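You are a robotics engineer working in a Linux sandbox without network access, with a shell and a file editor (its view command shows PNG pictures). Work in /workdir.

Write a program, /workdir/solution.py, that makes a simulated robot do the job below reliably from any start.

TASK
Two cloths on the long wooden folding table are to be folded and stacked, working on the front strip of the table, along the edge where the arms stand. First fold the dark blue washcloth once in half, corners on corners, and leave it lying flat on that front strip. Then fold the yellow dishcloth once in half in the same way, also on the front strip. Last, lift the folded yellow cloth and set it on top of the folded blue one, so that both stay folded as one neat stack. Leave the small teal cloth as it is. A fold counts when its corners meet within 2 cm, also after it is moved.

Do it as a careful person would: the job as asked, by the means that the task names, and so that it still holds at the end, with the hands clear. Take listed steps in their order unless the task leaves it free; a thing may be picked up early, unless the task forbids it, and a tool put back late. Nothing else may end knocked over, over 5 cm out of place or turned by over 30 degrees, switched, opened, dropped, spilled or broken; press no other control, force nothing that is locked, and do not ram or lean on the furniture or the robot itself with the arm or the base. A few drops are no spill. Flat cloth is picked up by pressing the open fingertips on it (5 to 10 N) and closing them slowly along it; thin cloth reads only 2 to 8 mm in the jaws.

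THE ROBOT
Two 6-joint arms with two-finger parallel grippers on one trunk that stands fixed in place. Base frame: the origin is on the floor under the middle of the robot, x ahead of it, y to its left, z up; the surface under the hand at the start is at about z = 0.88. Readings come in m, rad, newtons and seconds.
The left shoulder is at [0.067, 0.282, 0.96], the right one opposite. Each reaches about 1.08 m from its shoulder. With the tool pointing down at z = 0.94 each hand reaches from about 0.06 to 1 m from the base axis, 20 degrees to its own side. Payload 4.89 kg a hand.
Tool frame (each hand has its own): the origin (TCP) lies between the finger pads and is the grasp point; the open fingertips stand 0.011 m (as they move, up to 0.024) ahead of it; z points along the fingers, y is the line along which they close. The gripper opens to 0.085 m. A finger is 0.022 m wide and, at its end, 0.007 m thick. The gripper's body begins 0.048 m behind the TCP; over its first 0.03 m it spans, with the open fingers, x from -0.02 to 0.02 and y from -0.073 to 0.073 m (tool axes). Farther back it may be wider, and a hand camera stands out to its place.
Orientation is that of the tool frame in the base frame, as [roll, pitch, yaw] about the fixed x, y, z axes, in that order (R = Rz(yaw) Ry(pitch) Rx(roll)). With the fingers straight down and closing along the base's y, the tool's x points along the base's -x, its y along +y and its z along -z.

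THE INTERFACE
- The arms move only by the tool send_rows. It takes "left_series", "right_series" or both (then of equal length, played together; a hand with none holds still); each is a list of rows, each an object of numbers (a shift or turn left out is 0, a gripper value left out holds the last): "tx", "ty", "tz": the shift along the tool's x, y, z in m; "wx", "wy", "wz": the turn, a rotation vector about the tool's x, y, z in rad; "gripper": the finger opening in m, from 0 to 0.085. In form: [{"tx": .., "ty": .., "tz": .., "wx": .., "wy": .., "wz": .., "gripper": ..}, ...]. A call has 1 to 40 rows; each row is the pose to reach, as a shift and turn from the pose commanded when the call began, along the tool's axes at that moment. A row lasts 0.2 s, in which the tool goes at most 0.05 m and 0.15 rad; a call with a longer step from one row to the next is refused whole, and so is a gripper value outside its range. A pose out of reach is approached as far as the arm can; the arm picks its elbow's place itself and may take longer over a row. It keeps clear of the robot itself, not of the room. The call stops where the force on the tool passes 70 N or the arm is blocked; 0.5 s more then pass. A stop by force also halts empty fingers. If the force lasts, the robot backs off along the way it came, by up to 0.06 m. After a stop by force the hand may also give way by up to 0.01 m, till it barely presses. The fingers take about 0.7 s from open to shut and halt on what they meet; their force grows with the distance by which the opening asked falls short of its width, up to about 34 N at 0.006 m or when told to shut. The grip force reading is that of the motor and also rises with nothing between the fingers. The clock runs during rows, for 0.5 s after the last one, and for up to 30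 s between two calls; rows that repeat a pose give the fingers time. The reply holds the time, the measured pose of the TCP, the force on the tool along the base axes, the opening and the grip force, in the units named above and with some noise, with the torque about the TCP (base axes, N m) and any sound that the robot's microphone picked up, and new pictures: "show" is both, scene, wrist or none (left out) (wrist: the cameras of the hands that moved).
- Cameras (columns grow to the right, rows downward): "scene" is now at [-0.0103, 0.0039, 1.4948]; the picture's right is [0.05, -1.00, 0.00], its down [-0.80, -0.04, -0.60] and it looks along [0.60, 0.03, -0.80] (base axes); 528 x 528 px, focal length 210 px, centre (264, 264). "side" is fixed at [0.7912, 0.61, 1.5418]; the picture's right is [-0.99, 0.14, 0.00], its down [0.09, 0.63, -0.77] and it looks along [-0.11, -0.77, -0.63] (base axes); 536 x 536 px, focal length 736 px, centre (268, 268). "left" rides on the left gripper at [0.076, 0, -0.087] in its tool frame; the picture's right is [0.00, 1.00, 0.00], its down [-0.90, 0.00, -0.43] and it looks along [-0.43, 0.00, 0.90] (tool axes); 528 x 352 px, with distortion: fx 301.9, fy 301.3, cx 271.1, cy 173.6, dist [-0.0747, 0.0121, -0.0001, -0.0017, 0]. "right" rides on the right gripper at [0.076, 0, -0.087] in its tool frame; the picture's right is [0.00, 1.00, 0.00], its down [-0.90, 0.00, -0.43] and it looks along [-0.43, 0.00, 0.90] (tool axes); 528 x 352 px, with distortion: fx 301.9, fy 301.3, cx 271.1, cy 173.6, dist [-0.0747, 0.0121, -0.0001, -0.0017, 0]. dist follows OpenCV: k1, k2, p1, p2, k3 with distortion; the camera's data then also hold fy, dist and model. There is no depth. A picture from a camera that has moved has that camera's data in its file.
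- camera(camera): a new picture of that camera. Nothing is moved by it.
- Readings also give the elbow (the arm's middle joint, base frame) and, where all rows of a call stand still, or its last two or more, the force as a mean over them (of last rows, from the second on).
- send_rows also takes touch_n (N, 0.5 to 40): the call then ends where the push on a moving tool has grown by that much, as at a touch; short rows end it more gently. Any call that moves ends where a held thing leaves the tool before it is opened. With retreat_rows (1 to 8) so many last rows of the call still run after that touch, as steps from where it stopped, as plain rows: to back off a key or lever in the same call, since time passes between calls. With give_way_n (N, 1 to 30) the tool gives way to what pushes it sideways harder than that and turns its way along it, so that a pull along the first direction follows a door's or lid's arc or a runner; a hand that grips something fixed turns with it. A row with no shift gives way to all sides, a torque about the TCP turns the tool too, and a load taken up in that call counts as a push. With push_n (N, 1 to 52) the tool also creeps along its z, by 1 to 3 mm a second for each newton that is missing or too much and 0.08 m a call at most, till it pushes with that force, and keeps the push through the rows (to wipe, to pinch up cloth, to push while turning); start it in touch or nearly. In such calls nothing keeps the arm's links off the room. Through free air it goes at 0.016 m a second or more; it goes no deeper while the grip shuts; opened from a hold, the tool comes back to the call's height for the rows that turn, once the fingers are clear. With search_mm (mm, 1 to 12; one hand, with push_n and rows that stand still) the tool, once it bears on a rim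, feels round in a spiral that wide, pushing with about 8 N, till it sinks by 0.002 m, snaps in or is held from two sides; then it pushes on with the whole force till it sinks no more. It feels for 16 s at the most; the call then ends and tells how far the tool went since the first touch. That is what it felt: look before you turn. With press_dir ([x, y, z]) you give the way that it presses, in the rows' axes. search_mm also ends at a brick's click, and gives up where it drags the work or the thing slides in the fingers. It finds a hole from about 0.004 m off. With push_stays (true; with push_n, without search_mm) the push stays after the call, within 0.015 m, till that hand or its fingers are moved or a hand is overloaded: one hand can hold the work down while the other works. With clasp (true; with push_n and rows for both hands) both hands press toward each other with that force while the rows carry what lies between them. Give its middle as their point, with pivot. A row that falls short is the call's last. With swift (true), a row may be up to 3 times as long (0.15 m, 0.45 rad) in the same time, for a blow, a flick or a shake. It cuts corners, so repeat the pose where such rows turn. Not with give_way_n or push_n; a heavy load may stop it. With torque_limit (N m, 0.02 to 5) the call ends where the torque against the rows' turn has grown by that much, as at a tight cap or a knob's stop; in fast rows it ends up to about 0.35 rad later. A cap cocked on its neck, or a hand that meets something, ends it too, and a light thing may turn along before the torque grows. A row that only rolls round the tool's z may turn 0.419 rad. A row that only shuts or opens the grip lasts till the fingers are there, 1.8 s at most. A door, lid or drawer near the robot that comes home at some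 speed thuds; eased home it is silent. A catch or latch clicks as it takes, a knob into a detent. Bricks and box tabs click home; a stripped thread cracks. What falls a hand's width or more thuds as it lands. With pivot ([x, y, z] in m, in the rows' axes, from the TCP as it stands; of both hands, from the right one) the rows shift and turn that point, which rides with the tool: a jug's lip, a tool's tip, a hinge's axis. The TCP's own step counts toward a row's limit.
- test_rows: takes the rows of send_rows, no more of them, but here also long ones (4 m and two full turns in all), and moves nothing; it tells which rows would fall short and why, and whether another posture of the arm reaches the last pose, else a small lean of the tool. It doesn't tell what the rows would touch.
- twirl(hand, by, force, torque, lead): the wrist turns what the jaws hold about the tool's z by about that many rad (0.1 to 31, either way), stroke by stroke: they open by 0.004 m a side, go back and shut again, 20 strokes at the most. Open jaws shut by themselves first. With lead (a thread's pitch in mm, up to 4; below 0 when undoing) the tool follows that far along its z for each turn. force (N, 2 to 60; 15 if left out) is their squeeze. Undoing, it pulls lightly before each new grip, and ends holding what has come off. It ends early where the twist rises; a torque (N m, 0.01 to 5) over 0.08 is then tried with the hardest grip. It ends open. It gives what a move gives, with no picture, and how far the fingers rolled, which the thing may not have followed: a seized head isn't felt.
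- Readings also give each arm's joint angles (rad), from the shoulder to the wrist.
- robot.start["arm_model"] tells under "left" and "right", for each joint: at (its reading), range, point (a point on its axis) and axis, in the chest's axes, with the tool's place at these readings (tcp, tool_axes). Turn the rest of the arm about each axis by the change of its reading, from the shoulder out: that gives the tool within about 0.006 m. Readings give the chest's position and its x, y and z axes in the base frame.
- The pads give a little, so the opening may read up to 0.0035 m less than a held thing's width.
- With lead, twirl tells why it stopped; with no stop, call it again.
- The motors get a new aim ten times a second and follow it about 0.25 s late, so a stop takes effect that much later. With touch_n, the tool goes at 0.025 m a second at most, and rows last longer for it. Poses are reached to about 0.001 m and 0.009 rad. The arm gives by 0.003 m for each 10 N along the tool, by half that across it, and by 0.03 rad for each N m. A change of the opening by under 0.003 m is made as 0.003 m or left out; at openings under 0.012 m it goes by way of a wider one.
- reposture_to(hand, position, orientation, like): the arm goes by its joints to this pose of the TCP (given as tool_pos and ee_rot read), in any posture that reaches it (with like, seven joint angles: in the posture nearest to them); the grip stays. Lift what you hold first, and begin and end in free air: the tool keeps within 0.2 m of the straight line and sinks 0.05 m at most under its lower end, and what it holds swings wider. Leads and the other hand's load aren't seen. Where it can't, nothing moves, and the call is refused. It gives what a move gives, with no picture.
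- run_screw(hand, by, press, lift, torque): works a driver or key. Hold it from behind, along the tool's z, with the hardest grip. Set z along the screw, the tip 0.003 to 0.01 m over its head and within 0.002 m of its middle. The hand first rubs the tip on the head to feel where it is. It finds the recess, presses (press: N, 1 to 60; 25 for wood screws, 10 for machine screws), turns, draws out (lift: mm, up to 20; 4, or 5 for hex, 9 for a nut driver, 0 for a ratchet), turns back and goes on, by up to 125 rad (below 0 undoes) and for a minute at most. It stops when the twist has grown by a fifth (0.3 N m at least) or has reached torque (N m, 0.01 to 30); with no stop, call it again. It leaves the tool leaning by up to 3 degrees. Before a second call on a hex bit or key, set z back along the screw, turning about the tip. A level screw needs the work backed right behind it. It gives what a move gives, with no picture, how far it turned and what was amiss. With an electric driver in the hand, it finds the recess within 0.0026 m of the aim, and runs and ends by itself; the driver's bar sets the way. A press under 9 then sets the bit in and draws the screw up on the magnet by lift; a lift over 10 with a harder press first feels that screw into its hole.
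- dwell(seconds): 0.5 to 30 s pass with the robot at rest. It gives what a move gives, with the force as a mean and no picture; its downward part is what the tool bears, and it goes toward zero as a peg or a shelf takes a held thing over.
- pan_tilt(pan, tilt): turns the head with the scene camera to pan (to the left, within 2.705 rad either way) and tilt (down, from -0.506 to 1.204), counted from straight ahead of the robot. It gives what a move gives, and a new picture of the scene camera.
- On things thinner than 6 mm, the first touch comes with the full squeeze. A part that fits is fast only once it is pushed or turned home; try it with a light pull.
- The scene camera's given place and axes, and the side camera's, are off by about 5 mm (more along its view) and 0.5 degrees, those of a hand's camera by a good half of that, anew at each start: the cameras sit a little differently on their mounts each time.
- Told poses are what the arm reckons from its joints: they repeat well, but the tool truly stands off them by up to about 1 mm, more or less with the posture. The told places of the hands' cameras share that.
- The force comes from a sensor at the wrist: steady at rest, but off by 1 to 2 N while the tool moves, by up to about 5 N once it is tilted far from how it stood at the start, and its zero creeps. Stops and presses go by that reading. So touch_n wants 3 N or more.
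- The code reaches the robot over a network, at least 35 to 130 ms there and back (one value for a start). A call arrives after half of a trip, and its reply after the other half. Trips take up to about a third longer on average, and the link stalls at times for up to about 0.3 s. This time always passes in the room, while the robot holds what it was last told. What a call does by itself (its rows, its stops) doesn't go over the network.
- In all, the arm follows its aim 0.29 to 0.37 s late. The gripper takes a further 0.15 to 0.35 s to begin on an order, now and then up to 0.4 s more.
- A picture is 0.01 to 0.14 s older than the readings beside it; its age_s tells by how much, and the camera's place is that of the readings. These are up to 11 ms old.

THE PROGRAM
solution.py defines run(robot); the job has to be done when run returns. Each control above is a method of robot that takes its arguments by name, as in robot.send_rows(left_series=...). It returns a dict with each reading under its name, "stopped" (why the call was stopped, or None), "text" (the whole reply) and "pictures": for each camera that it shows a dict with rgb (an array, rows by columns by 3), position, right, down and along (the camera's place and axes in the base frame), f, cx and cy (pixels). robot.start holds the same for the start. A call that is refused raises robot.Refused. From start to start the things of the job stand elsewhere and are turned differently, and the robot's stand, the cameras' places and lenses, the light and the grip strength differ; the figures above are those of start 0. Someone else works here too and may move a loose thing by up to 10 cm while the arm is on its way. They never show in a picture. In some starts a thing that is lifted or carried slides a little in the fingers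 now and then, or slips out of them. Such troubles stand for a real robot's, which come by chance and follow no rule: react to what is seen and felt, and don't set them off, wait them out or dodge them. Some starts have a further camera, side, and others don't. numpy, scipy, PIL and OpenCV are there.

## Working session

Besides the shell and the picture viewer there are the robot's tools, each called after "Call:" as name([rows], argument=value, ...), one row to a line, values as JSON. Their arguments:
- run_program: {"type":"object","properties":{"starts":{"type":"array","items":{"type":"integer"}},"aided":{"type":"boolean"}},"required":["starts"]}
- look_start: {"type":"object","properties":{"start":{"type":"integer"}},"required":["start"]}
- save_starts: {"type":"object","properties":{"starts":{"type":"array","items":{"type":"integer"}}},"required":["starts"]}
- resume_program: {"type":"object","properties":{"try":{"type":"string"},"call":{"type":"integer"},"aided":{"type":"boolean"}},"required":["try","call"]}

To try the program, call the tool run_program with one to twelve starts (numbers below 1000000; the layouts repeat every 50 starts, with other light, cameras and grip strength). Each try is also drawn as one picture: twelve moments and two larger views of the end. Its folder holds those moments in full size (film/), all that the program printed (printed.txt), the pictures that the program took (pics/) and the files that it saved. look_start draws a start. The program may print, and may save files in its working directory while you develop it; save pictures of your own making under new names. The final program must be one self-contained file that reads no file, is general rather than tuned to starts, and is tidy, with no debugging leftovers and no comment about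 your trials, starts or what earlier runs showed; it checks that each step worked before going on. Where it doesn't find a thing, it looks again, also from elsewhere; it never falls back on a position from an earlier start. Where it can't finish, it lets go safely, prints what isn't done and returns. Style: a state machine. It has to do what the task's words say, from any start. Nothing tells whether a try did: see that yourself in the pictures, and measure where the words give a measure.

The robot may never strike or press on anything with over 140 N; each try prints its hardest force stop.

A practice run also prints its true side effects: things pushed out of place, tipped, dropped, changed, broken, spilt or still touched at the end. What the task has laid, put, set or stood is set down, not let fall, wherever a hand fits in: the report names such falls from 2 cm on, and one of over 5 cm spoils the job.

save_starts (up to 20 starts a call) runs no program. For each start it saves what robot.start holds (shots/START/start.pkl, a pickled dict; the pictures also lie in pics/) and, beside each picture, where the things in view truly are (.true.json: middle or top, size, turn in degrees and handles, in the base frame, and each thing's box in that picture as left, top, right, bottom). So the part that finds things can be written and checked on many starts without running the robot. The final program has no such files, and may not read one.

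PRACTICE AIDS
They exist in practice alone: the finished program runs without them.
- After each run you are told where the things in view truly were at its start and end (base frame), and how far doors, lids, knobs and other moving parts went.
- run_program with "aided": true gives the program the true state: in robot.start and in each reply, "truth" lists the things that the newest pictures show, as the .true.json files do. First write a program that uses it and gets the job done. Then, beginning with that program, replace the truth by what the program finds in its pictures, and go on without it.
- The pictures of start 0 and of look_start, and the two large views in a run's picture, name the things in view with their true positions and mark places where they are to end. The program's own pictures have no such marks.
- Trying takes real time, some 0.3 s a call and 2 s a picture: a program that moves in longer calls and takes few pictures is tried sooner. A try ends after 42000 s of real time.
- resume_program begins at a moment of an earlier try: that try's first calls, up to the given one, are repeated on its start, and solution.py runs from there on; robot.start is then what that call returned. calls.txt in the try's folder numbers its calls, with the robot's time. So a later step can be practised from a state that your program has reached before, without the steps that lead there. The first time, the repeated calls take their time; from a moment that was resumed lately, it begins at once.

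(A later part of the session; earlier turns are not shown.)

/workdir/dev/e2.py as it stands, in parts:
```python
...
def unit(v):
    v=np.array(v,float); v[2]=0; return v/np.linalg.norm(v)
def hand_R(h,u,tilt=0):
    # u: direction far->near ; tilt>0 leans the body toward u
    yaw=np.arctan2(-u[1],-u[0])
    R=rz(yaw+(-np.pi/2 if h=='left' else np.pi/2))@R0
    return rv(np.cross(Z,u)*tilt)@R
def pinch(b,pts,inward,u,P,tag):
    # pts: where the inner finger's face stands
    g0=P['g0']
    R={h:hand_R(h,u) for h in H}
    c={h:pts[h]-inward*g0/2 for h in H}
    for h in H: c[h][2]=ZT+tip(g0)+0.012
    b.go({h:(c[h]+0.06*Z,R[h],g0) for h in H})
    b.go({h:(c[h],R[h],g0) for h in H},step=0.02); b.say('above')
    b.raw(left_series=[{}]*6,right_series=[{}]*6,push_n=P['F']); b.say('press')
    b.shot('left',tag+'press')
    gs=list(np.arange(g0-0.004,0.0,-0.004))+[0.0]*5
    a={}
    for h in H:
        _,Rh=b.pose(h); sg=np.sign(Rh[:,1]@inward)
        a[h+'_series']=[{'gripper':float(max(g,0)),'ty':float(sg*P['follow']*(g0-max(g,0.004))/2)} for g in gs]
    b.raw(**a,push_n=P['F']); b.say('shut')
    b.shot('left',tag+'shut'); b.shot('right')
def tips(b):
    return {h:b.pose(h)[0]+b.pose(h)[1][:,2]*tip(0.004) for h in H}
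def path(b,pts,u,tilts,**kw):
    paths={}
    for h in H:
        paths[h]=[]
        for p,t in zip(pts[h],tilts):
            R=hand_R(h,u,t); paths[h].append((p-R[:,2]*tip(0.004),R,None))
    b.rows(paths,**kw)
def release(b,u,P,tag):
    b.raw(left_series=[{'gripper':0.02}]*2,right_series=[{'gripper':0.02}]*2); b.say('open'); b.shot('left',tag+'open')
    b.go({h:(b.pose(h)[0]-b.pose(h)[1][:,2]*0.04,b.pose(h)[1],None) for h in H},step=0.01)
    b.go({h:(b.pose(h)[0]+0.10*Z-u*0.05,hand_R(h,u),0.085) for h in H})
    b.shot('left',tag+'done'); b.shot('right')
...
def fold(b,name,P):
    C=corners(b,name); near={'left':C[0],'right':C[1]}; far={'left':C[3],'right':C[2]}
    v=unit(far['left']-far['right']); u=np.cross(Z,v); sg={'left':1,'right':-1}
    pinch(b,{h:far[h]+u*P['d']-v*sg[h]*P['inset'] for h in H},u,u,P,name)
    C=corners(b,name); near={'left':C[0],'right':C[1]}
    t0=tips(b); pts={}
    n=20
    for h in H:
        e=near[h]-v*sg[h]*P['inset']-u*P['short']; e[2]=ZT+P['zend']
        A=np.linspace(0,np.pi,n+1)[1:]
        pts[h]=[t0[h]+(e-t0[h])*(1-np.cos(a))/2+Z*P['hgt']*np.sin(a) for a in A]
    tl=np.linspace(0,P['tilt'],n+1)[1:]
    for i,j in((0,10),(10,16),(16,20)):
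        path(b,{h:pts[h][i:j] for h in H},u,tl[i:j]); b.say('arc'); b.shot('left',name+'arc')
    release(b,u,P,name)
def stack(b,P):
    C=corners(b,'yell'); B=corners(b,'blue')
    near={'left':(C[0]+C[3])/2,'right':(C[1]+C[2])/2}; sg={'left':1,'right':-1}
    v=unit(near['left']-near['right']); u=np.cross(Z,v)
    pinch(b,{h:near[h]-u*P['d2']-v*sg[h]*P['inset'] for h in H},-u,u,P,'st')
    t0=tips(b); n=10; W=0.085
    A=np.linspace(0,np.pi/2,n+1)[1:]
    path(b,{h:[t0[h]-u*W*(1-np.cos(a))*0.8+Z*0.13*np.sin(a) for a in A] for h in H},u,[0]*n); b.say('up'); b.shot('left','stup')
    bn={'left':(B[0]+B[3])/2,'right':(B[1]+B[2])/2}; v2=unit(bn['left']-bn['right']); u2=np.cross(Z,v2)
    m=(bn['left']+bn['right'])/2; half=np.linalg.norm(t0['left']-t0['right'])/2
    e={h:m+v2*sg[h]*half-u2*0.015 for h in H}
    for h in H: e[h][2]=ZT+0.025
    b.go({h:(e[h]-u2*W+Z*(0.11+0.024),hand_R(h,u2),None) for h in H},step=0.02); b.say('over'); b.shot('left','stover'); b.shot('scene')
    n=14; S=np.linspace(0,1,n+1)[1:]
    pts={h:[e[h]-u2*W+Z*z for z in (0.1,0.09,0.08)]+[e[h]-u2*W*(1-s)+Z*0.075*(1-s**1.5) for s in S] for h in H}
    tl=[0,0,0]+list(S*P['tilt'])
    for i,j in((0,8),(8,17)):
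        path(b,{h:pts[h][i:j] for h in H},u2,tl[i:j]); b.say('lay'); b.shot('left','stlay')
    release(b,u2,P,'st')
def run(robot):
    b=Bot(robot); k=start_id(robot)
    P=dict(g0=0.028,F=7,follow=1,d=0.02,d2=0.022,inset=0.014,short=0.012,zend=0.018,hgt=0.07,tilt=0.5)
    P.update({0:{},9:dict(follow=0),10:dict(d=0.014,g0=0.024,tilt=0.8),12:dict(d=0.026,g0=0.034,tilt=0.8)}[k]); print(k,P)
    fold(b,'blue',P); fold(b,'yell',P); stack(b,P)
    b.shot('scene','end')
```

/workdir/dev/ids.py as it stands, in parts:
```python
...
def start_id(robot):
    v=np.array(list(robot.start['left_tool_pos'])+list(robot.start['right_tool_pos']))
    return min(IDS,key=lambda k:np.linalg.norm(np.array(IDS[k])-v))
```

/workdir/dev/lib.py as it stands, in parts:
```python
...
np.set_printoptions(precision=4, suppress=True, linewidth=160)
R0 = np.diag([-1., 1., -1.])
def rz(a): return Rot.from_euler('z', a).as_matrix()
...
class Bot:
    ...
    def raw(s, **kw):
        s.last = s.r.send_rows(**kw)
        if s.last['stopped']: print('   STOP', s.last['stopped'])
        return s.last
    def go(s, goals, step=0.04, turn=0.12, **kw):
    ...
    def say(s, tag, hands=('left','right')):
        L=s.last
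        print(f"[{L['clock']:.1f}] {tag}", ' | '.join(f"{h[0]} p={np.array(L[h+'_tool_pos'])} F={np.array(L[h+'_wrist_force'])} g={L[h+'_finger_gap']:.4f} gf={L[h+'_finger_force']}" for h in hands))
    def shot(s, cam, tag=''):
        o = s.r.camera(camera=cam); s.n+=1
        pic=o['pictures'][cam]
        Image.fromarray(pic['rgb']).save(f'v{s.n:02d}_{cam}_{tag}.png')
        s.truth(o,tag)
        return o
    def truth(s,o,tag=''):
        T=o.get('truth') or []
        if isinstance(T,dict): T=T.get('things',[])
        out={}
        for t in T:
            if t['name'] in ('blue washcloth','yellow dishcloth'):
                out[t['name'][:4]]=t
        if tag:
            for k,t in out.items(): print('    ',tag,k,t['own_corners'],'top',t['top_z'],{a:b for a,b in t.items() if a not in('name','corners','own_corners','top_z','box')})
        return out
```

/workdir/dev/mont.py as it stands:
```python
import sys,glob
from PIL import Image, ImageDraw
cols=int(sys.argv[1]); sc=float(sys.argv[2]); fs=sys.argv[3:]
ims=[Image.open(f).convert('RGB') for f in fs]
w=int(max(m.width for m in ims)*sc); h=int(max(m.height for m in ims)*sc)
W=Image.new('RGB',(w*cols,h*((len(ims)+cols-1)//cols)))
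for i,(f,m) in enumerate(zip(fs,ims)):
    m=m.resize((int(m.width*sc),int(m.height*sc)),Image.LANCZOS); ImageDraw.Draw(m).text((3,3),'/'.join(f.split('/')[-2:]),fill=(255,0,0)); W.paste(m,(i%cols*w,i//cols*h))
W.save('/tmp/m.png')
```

```bash
cd /workdir; for s in 0 9 10 12; do echo == $s; grep -E "STOP|shut l|blue(shut|open|done) blue|yell(shut|open|done) yell|stshut yell" runs/003_start$s/printed.txt | sed -E "s/\{'centre.*//; s/p=\[[^ ]+ +[^ ]+ +/z=/g" | cut -c1-170; done; python3 dev/mont.py 4 0.9 runs/003_start0/v*left*.png
```

```text
== 0
[10.7] shut l z=0.9082] F=[ 2.9 -2.9  7.1] g=0.0029 gf=33.5 | r p=[ 0.6107 -0.0416  0.9071] F=[0.9 0.  7.9] g=0.0033 gf=33.8
     blueshut blue [[0.425, 0.135, 0.883], [0.433, -0.062, 0.883], [0.612, -0.054, 0.888], [0.604, 0.137, 0.893]] top 0.893 
     blueopen blue [[0.427, 0.135, 0.883], [0.432, -0.062, 0.883], [0.434, -0.053, 0.921], [0.427, 0.128, 0.914]] top 0.921 
     bluedone blue [[0.427, 0.135, 0.883], [0.432, -0.062, 0.883], [0.417, -0.063, 0.887], [0.413, 0.133, 0.885]] top 0.897 
[33.3] shut l p=[ 0.6134 -0.1977  0.9057] F=[ 2.8 -0.3  7.1] g=0.0020 gf=33.9 | r p=[ 0.6011 -0.3368  0.9049] F=[1.5 0.2 6.3] g=0.0020 gf=33.7
     yellshut yell [[0.438, -0.169, 0.881], [0.425, -0.336, 0.881], [0.601, -0.35, 0.881], [0.615, -0.185, 0.881]] top 0.889 
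     yellopen yell [[0.438, -0.169, 0.881], [0.424, -0.336, 0.881], [0.434, -0.336, 0.899], [0.447, -0.172, 0.898]] top 0.905 
     yelldone yell [[0.438, -0.169, 0.881], [0.424, -0.336, 0.881], [0.417, -0.334, 0.89], [0.431, -0.17, 0.89]] top 0.893 
[59.5] shut l p=[ 0.4537 -0.1862  0.9067] F=[-1.6 -2.1  7.5] g=0.0029 gf=34.1 | r p=[ 0.442  -0.3224  0.9059] F=[-1.9  2.7  7.9] g=0.0040 gf=9.9
     stshut yell [[0.45, -0.175, 0.88], [0.442, -0.335, 0.883], [0.442, -0.334, 0.889], [0.455, -0.172, 0.888]] top 0.894 
== 9
[10.7] shut l z=0.9077] F=[0.2 0.1 6.7] g=0.0032 gf=25.0 | r p=[ 0.6213 -0.041   0.9068] F=[-1.3 -0.6  8.5] g=0.0036 gf=24.9
     blueshut blue [[0.431, 0.134, 0.883], [0.443, -0.063, 0.883], [0.622, -0.051, 0.887], [0.613, 0.138, 0.893]] top 0.893 
     blueopen blue [[0.432, 0.134, 0.883], [0.441, -0.063, 0.883], [0.444, -0.051, 0.923], [0.433, 0.127, 0.914]] top 0.923 
     bluedone blue [[0.432, 0.134, 0.883], [0.441, -0.063, 0.883], [0.424, -0.064, 0.886], [0.418, 0.131, 0.885]] top 0.897 
[38.7] shut l p=[ 0.6235 -0.1989  0.905 ] F=[-1.2  1.6  7. ] g=0.0024 gf=9.7 | r p=[ 0.6134 -0.3369  0.9051] F=[-0.3  0.1  7. ] g=0.0020 gf=24.8
     yellshut yell [[0.446, -0.17, 0.881], [0.433, -0.337, 0.881], [0.613, -0.35, 0.881], [0.625, -0.186, 0.881]] top 0.889 
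     yellopen yell [[0.446, -0.17, 0.881], [0.432, -0.337, 0.881], [0.442, -0.336, 0.9], [0.455, -0.172, 0.899]] top 0.907 
     yelldone yell [[0.446, -0.17, 0.881], [0.432, -0.337, 0.881], [0.426, -0.335, 0.889], [0.441, -0.171, 0.89]] top 0.893 
[65.3] shut l p=[ 0.4516 -0.1856  0.9058] F=[ 1.6 -1.8  6.9] g=0.0024 gf=23.6 | r p=[ 0.4395 -0.3229  0.9063] F=[0.6 0.7 7. ] g=0.0036 gf=10.2
     stshut yell [[0.437, -0.174, 0.881], [0.43, -0.333, 0.881], [0.438, -0.334, 0.888], [0.451, -0.177, 0.894]] top 0.897 
== 10
[14.5] shut l z=0.9089] F=[ 1.5 -0.2  6.7] g=0.0023 gf=19.7 | r p=[ 0.6168 -0.0413  0.9072] F=[ 2.4 -0.2  7.8] g=0.0017 gf=17.9
     blueshut blue [[0.423, 0.136, 0.883], [0.427, -0.061, 0.883], [0.619, -0.054, 0.881], [0.61, 0.141, 0.885]] top 0.888 
   STOP stopped in row 6 (right hand): the held thing left the tool; the commanded pose is now the measured one
     blueopen blue [[0.422, 0.136, 0.883], [0.427, -0.061, 0.883], [0.422, -0.044, 0.883], [0.446, 0.148, 0.887]] top 0.898 
     bluedone blue [[0.422, 0.136, 0.883], [0.427, -0.061, 0.883], [0.422, -0.044, 0.888], [0.446, 0.148, 0.887]] top 0.898 
[41.9] shut l p=[ 0.6195 -0.198   0.9057] F=[-0.1  0.7  8. ] g=0.0000 gf=7.6 | r p=[ 0.6063 -0.3374  0.905 ] F=[-0.9 -0.1  7.7] g=0.0000 gf=32.1
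     yellshut yell [[0.44, -0.165, 0.881], [0.423, -0.332, 0.881], [0.619, -0.352, 0.881], [0.631, -0.186, 0.881]] top 0.885 
     yellopen yell [[0.44, -0.165, 0.881], [0.423, -0.331, 0.881], [0.619, -0.352, 0.882], [0.636, -0.186, 0.881]] top 0.882 
     yelldone yell [[0.44, -0.165, 0.881], [0.423, -0.331, 0.881], [0.619, -0.352, 0.882], [0.636, -0.186, 0.881]] top 0.882 
[68.2] shut l p=[ 0.5565 -0.1919  0.9059] F=[-1.9  0.2  6.2] g=0.0023 gf=6.4 | r p=[ 0.5428 -0.3291  0.9055] F=[-2.  -0.2  7.8] g=0.0020 gf=41.2
     stshut yell [[0.461, -0.167, 0.881], [0.445, -0.334, 0.881], [0.618, -0.353, 0.882], [0.638, -0.187, 0.881]] top 0.891 
== 12
[10.7] shut l z=0.9066] F=[ 2.8 -1.9  7.9] g=0.0029 gf=36.7 | r p=[ 0.6048 -0.0418  0.9065] F=[ 2.4 -0.4  6.5] g=0.0036 gf=36.5
     blueshut blue [[0.425, 0.134, 0.883], [0.434, -0.063, 0.883], [0.606, -0.054, 0.884], [0.599, 0.134, 0.9]] top 0.9 
     blueopen blue [[0.423, 0.135, 0.883], [0.43, -0.063, 0.883], [0.444, -0.055, 0.91], [0.42, 0.128, 0.915]] top 0.915 
     bluedone blue [[0.423, 0.135, 0.883], [0.43, -0.063, 0.883], [0.417, -0.063, 0.894], [0.409, 0.132, 0.885]] top 0.896 
[37.7] shut l p=[ 0.6069 -0.1967  0.9054] F=[1.9 0.1 7.4] g=0.0060 gf=29.5 | r p=[ 0.5944 -0.3354  0.9049] F=[2.1 0.4 6.3] g=0.0065 gf=18.7
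     yellshut yell [[0.435, -0.168, 0.881], [0.422, -0.335, 0.881], [0.596, -0.349, 0.882], [0.61, -0.185, 0.881]] top 0.892 
     yellopen yell [[0.435, -0.168, 0.881], [0.421, -0.335, 0.881], [0.414, -0.338, 0.887], [0.455, -0.183, 0.897]] top 0.904 
     yelldone yell [[0.435, -0.168, 0.881], [0.421, -0.335, 0.881], [0.412, -0.337, 0.888], [0.415, -0.172, 0.89]] top 0.896 
[63.9] shut l p=[ 0.4439 -0.1854  0.9056] F=[-1.2 -1.6  6.7] g=0.0029 gf=37.0 | r p=[ 0.4367 -0.3222  0.9056] F=[-1.8  0.6  7. ] g=0.0036 gf=11.7
     stshut yell [[0.445, -0.171, 0.887], [0.437, -0.334, 0.881], [0.436, -0.336, 0.891], [0.438, -0.174, 0.88]] top 0.899 
```

View /tmp/m.png

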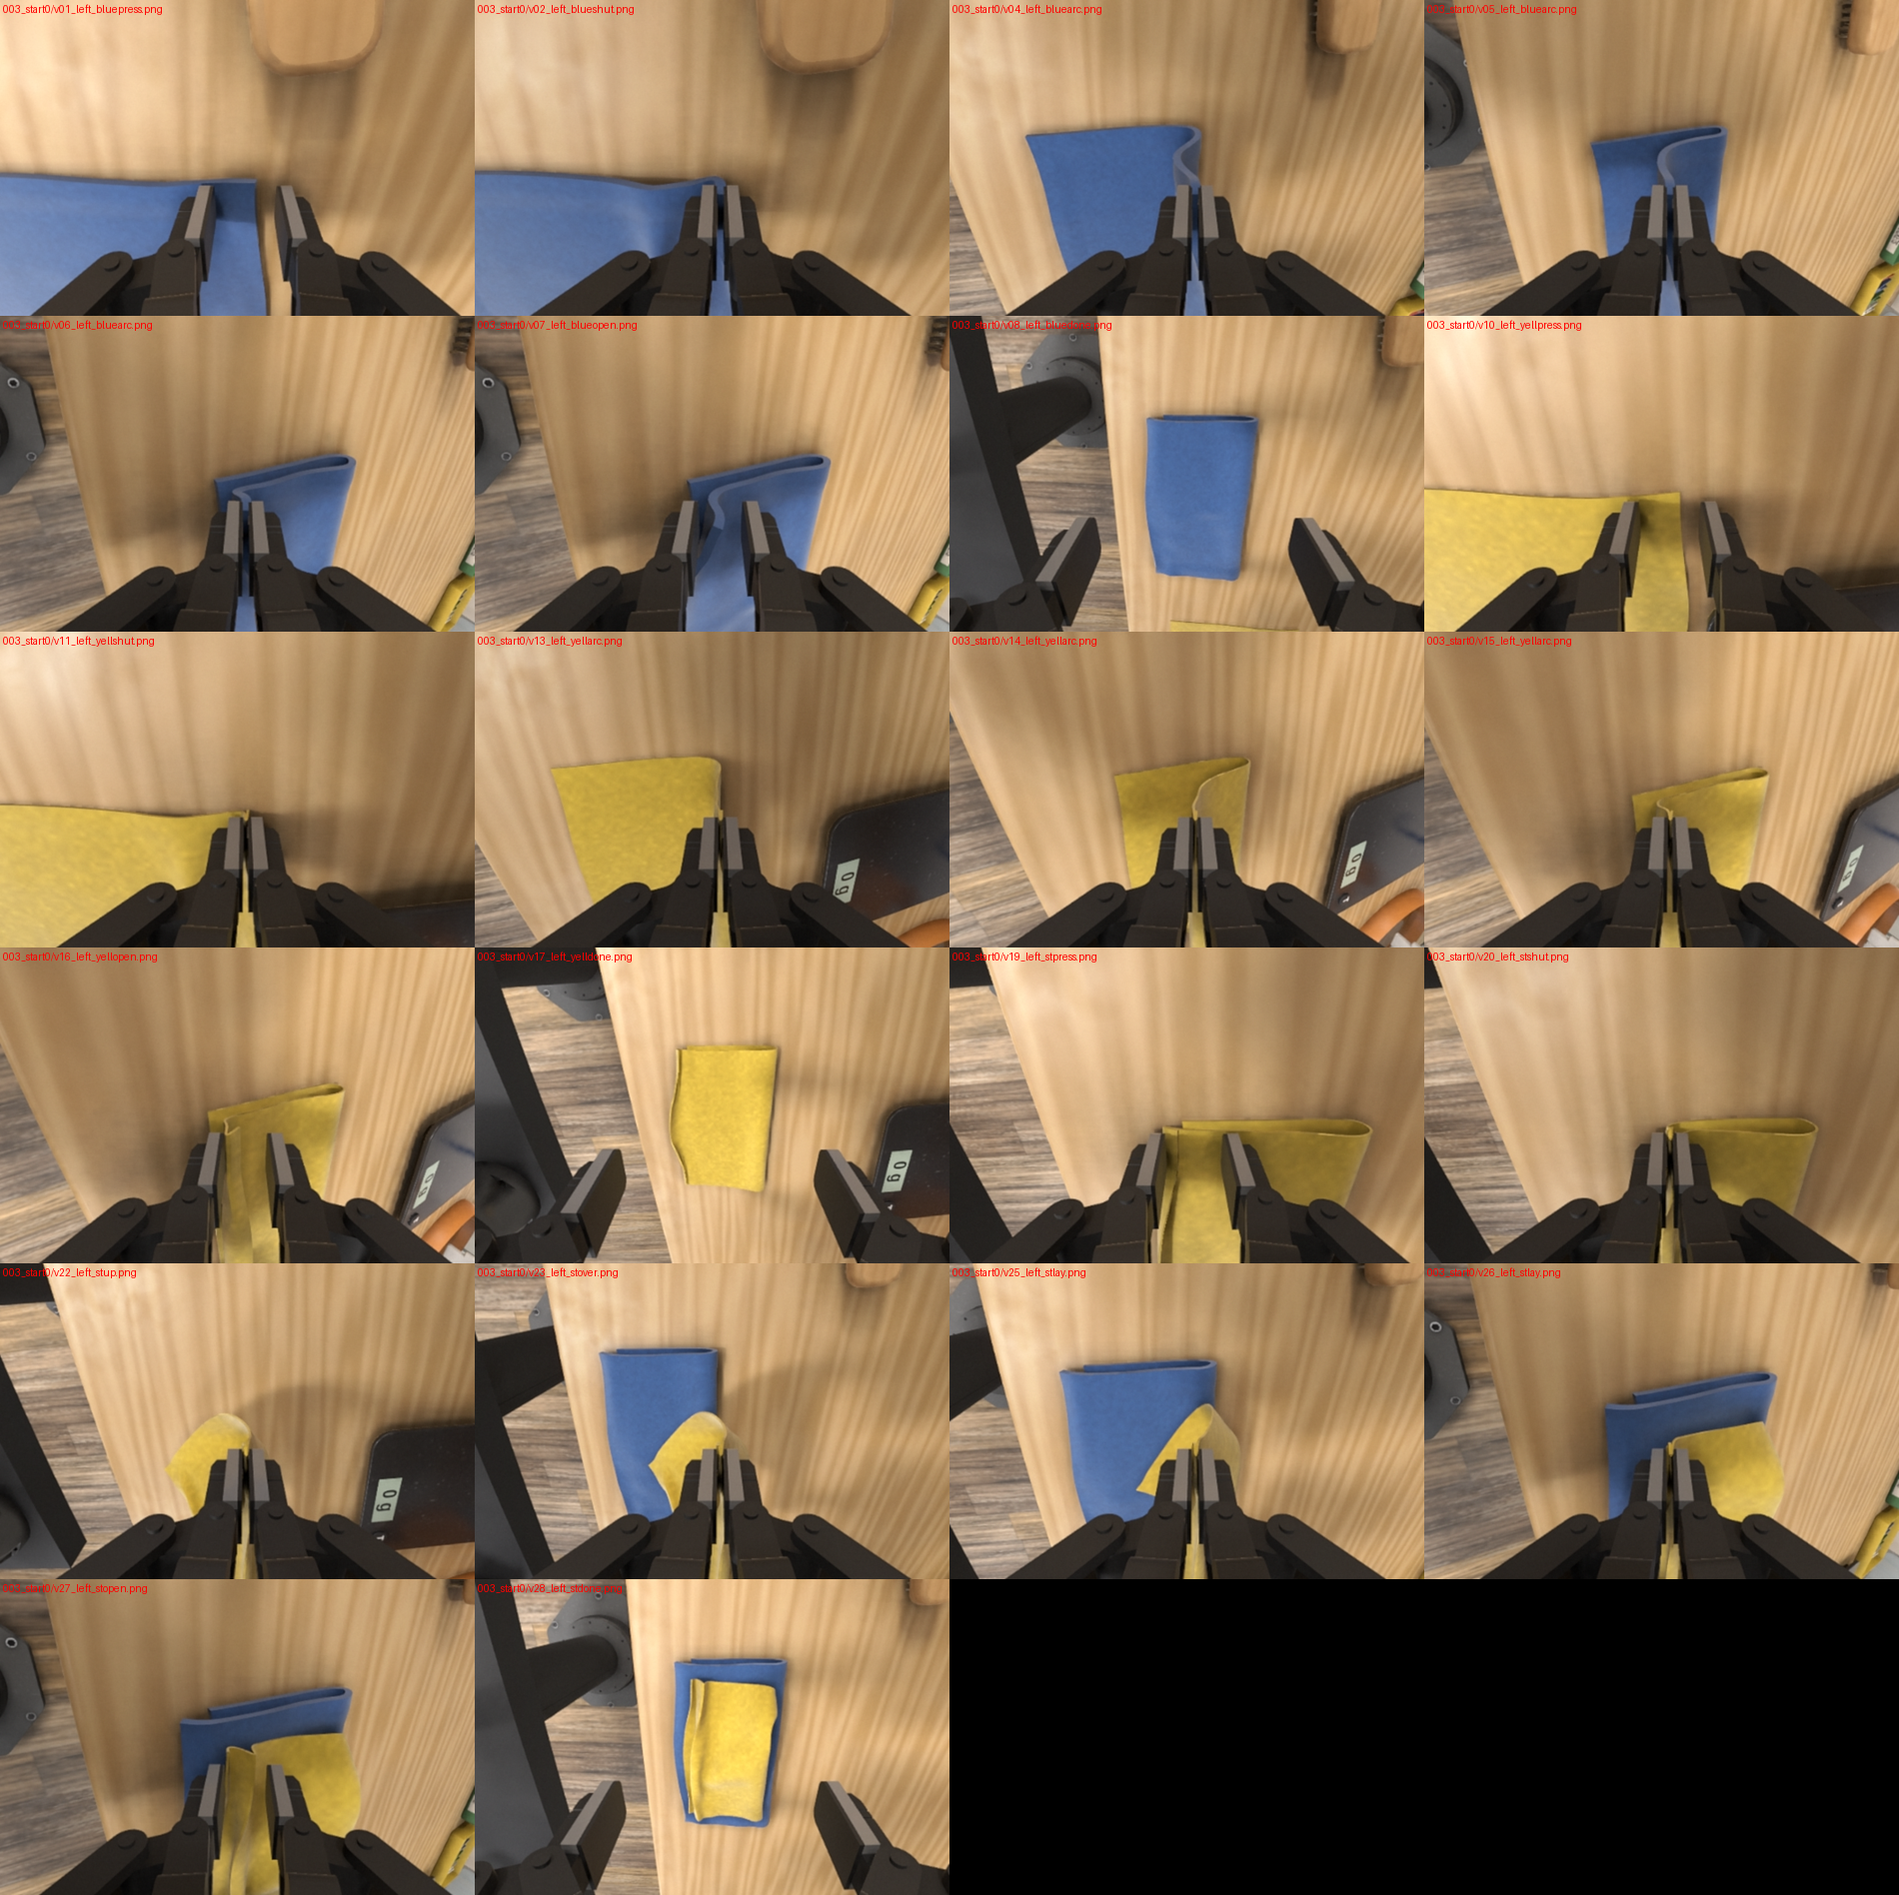

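```bash
cd /workdir/dev; python3 - <<'E'
s=open('lib.py').read()
s=s.replace("R0 = np.diag","import builtins\ndef print(*a):\n    with open('log.txt','a') as f: builtins.print(*a,file=f)\nR0 = np.diag",1)
s=s.replace("""        s.truth(o,tag)
        return o""","""        T=s.truth(o,tag)
        pickle.dump(dict(pic=pic,truth=T,tag=tag,cam=cam,read={k:v for k,v in o.items() if k not in('pictures','truth')}),open(f'v{s.n:02d}_{cam}_{tag}.pkl','wb'))
        return o""")
s=s.replace("""'top',t['top_z'],{a:b for a,b in t.items() if a not in('name','corners','own_corners','top_z','box')})""","""'top',t['top_z'],'c',t['centre'],'gap',np.round(1000*(np.array(t['own_corners'])[[3,2]]-np.array(t['own_corners'])[[0,1]])).astype(int).tolist())""")
open('lib.py','w').write(s)
s=open('e2.py').read()
s=s.replace("""    b.raw(**a,push_n=P['F']); b.say('shut')
""","""    b.raw(**a,push_n=P['F']); b.say('shut')
    if min(b.last[h+'_finger_force'] for h in H)<15:
        b.raw(left_series=[{'gripper':0.0}]*3,right_series=[{'gripper':0.0}]*3); b.say('again')
""")
s=s.replace("""    for i,j in((0,10),(10,16),(16,20)):""","""    for i,j in((0,16),(16,20)):""")
s=s.replace("b.shot('left',tag+'open')","")
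i=s.index('def stack')
s=s[:i]+'''
def stack(b,P):
    T=b.truth(b.r.camera(camera='scene')); C=np.array(T['yell']['own_corners']); B=np.array(T['blue']['own_corners'])
    near={'left':(C[0]+C[3])/2,'right':(C[1]+C[2])/2}; sg={'left':1,'right':-1}
    v=unit(near['left']-near['right']); u=np.cross(Z,v); W=0.095
    pinch(b,{h:near[h]-u*(W-P['d3'])-v*sg[h]*P['inset3'] for h in H},u,u,P,'st')
    t0=tips(b); n=10; Wh=W-P['d3']
    A=np.linspace(0,np.pi/2,n+1)[1:]
    path(b,{h:[t0[h]+u*Wh*(1-np.cos(a))*0.7+Z*0.13*np.sin(a) for a in A] for h in H},u,[0]*n); b.say('up'); b.shot('left','stup')
    bn={'left':(B[0]+B[3])/2,'right':(B[1]+B[2])/2}; v2=unit(bn['left']-bn['right']); u2=np.cross(Z,v2)
    m=(bn['left']+bn['right'])/2; half=np.linalg.norm(t0['left']-t0['right'])/2
    e={h:m+v2*sg[h]*half-u2*(Wh+0.002) for h in H}
    for h in H: e[h][2]=ZT+0.022
    n=14; S=np.linspace(0,1,n+1)[1:]; run_=Wh+P['drag']
    b.go({h:(e[h]+u2*run_+Z*(0.11+0.024),hand_R(h,u2),None) for h in H},step=0.02); b.say('over'); b.shot('left','stover'); b.shot('scene')
    pts={h:[e[h]+u2*run_+Z*z for z in (0.1,0.09,P['h0'])]+[e[h]+u2*run_*(1-s)+Z*P['h0']*(1-s**P['pw']) for s in S] for h in H}
    tl=[0,0,0]+list(S*P['tilt3'])
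    for i,j in((0,8),(8,17)):
        path(b,{h:pts[h][i:j] for h in H},u2,tl[i:j]); b.say('lay'); b.shot('left','stlay')
    release(b,u2,P,'st')
def run(robot):
    b=Bot(robot); k=start_id(robot)
    P=dict(g0=0.032,F=7,follow=1,d=0.021,d3=0.02,inset=0.016,inset3=0.02,short=0.026,zend=0.018,hgt=0.07,tilt=0.5,tilt3=0,drag=0,h0=0.075,pw=1.5)
    P.update({1:{},2:dict(tilt3=-0.5),3:dict(d3=0.012,tilt=0.0),4:dict(d3=0.012,tilt3=-0.5,F=9),5:dict(drag=0.015,follow=0.5),6:dict(d3=0.026,tilt=0.25),7:dict(pw=1.0,tilt3=-0.3,F=5),8:dict(d3=0.016,tilt3=-0.3,zend=0.025,tilt=0.7)}[k]); print(k,P)
    fold(b,'blue',P); P['short']-=0.005; fold(b,'yell',P); stack(b,P)
    b.shot('scene','end')
'''
open('e3.py','w').write(s)
E
cat lib.py ids.py e3.py > ../solution.py
```

```text
(no output)
```

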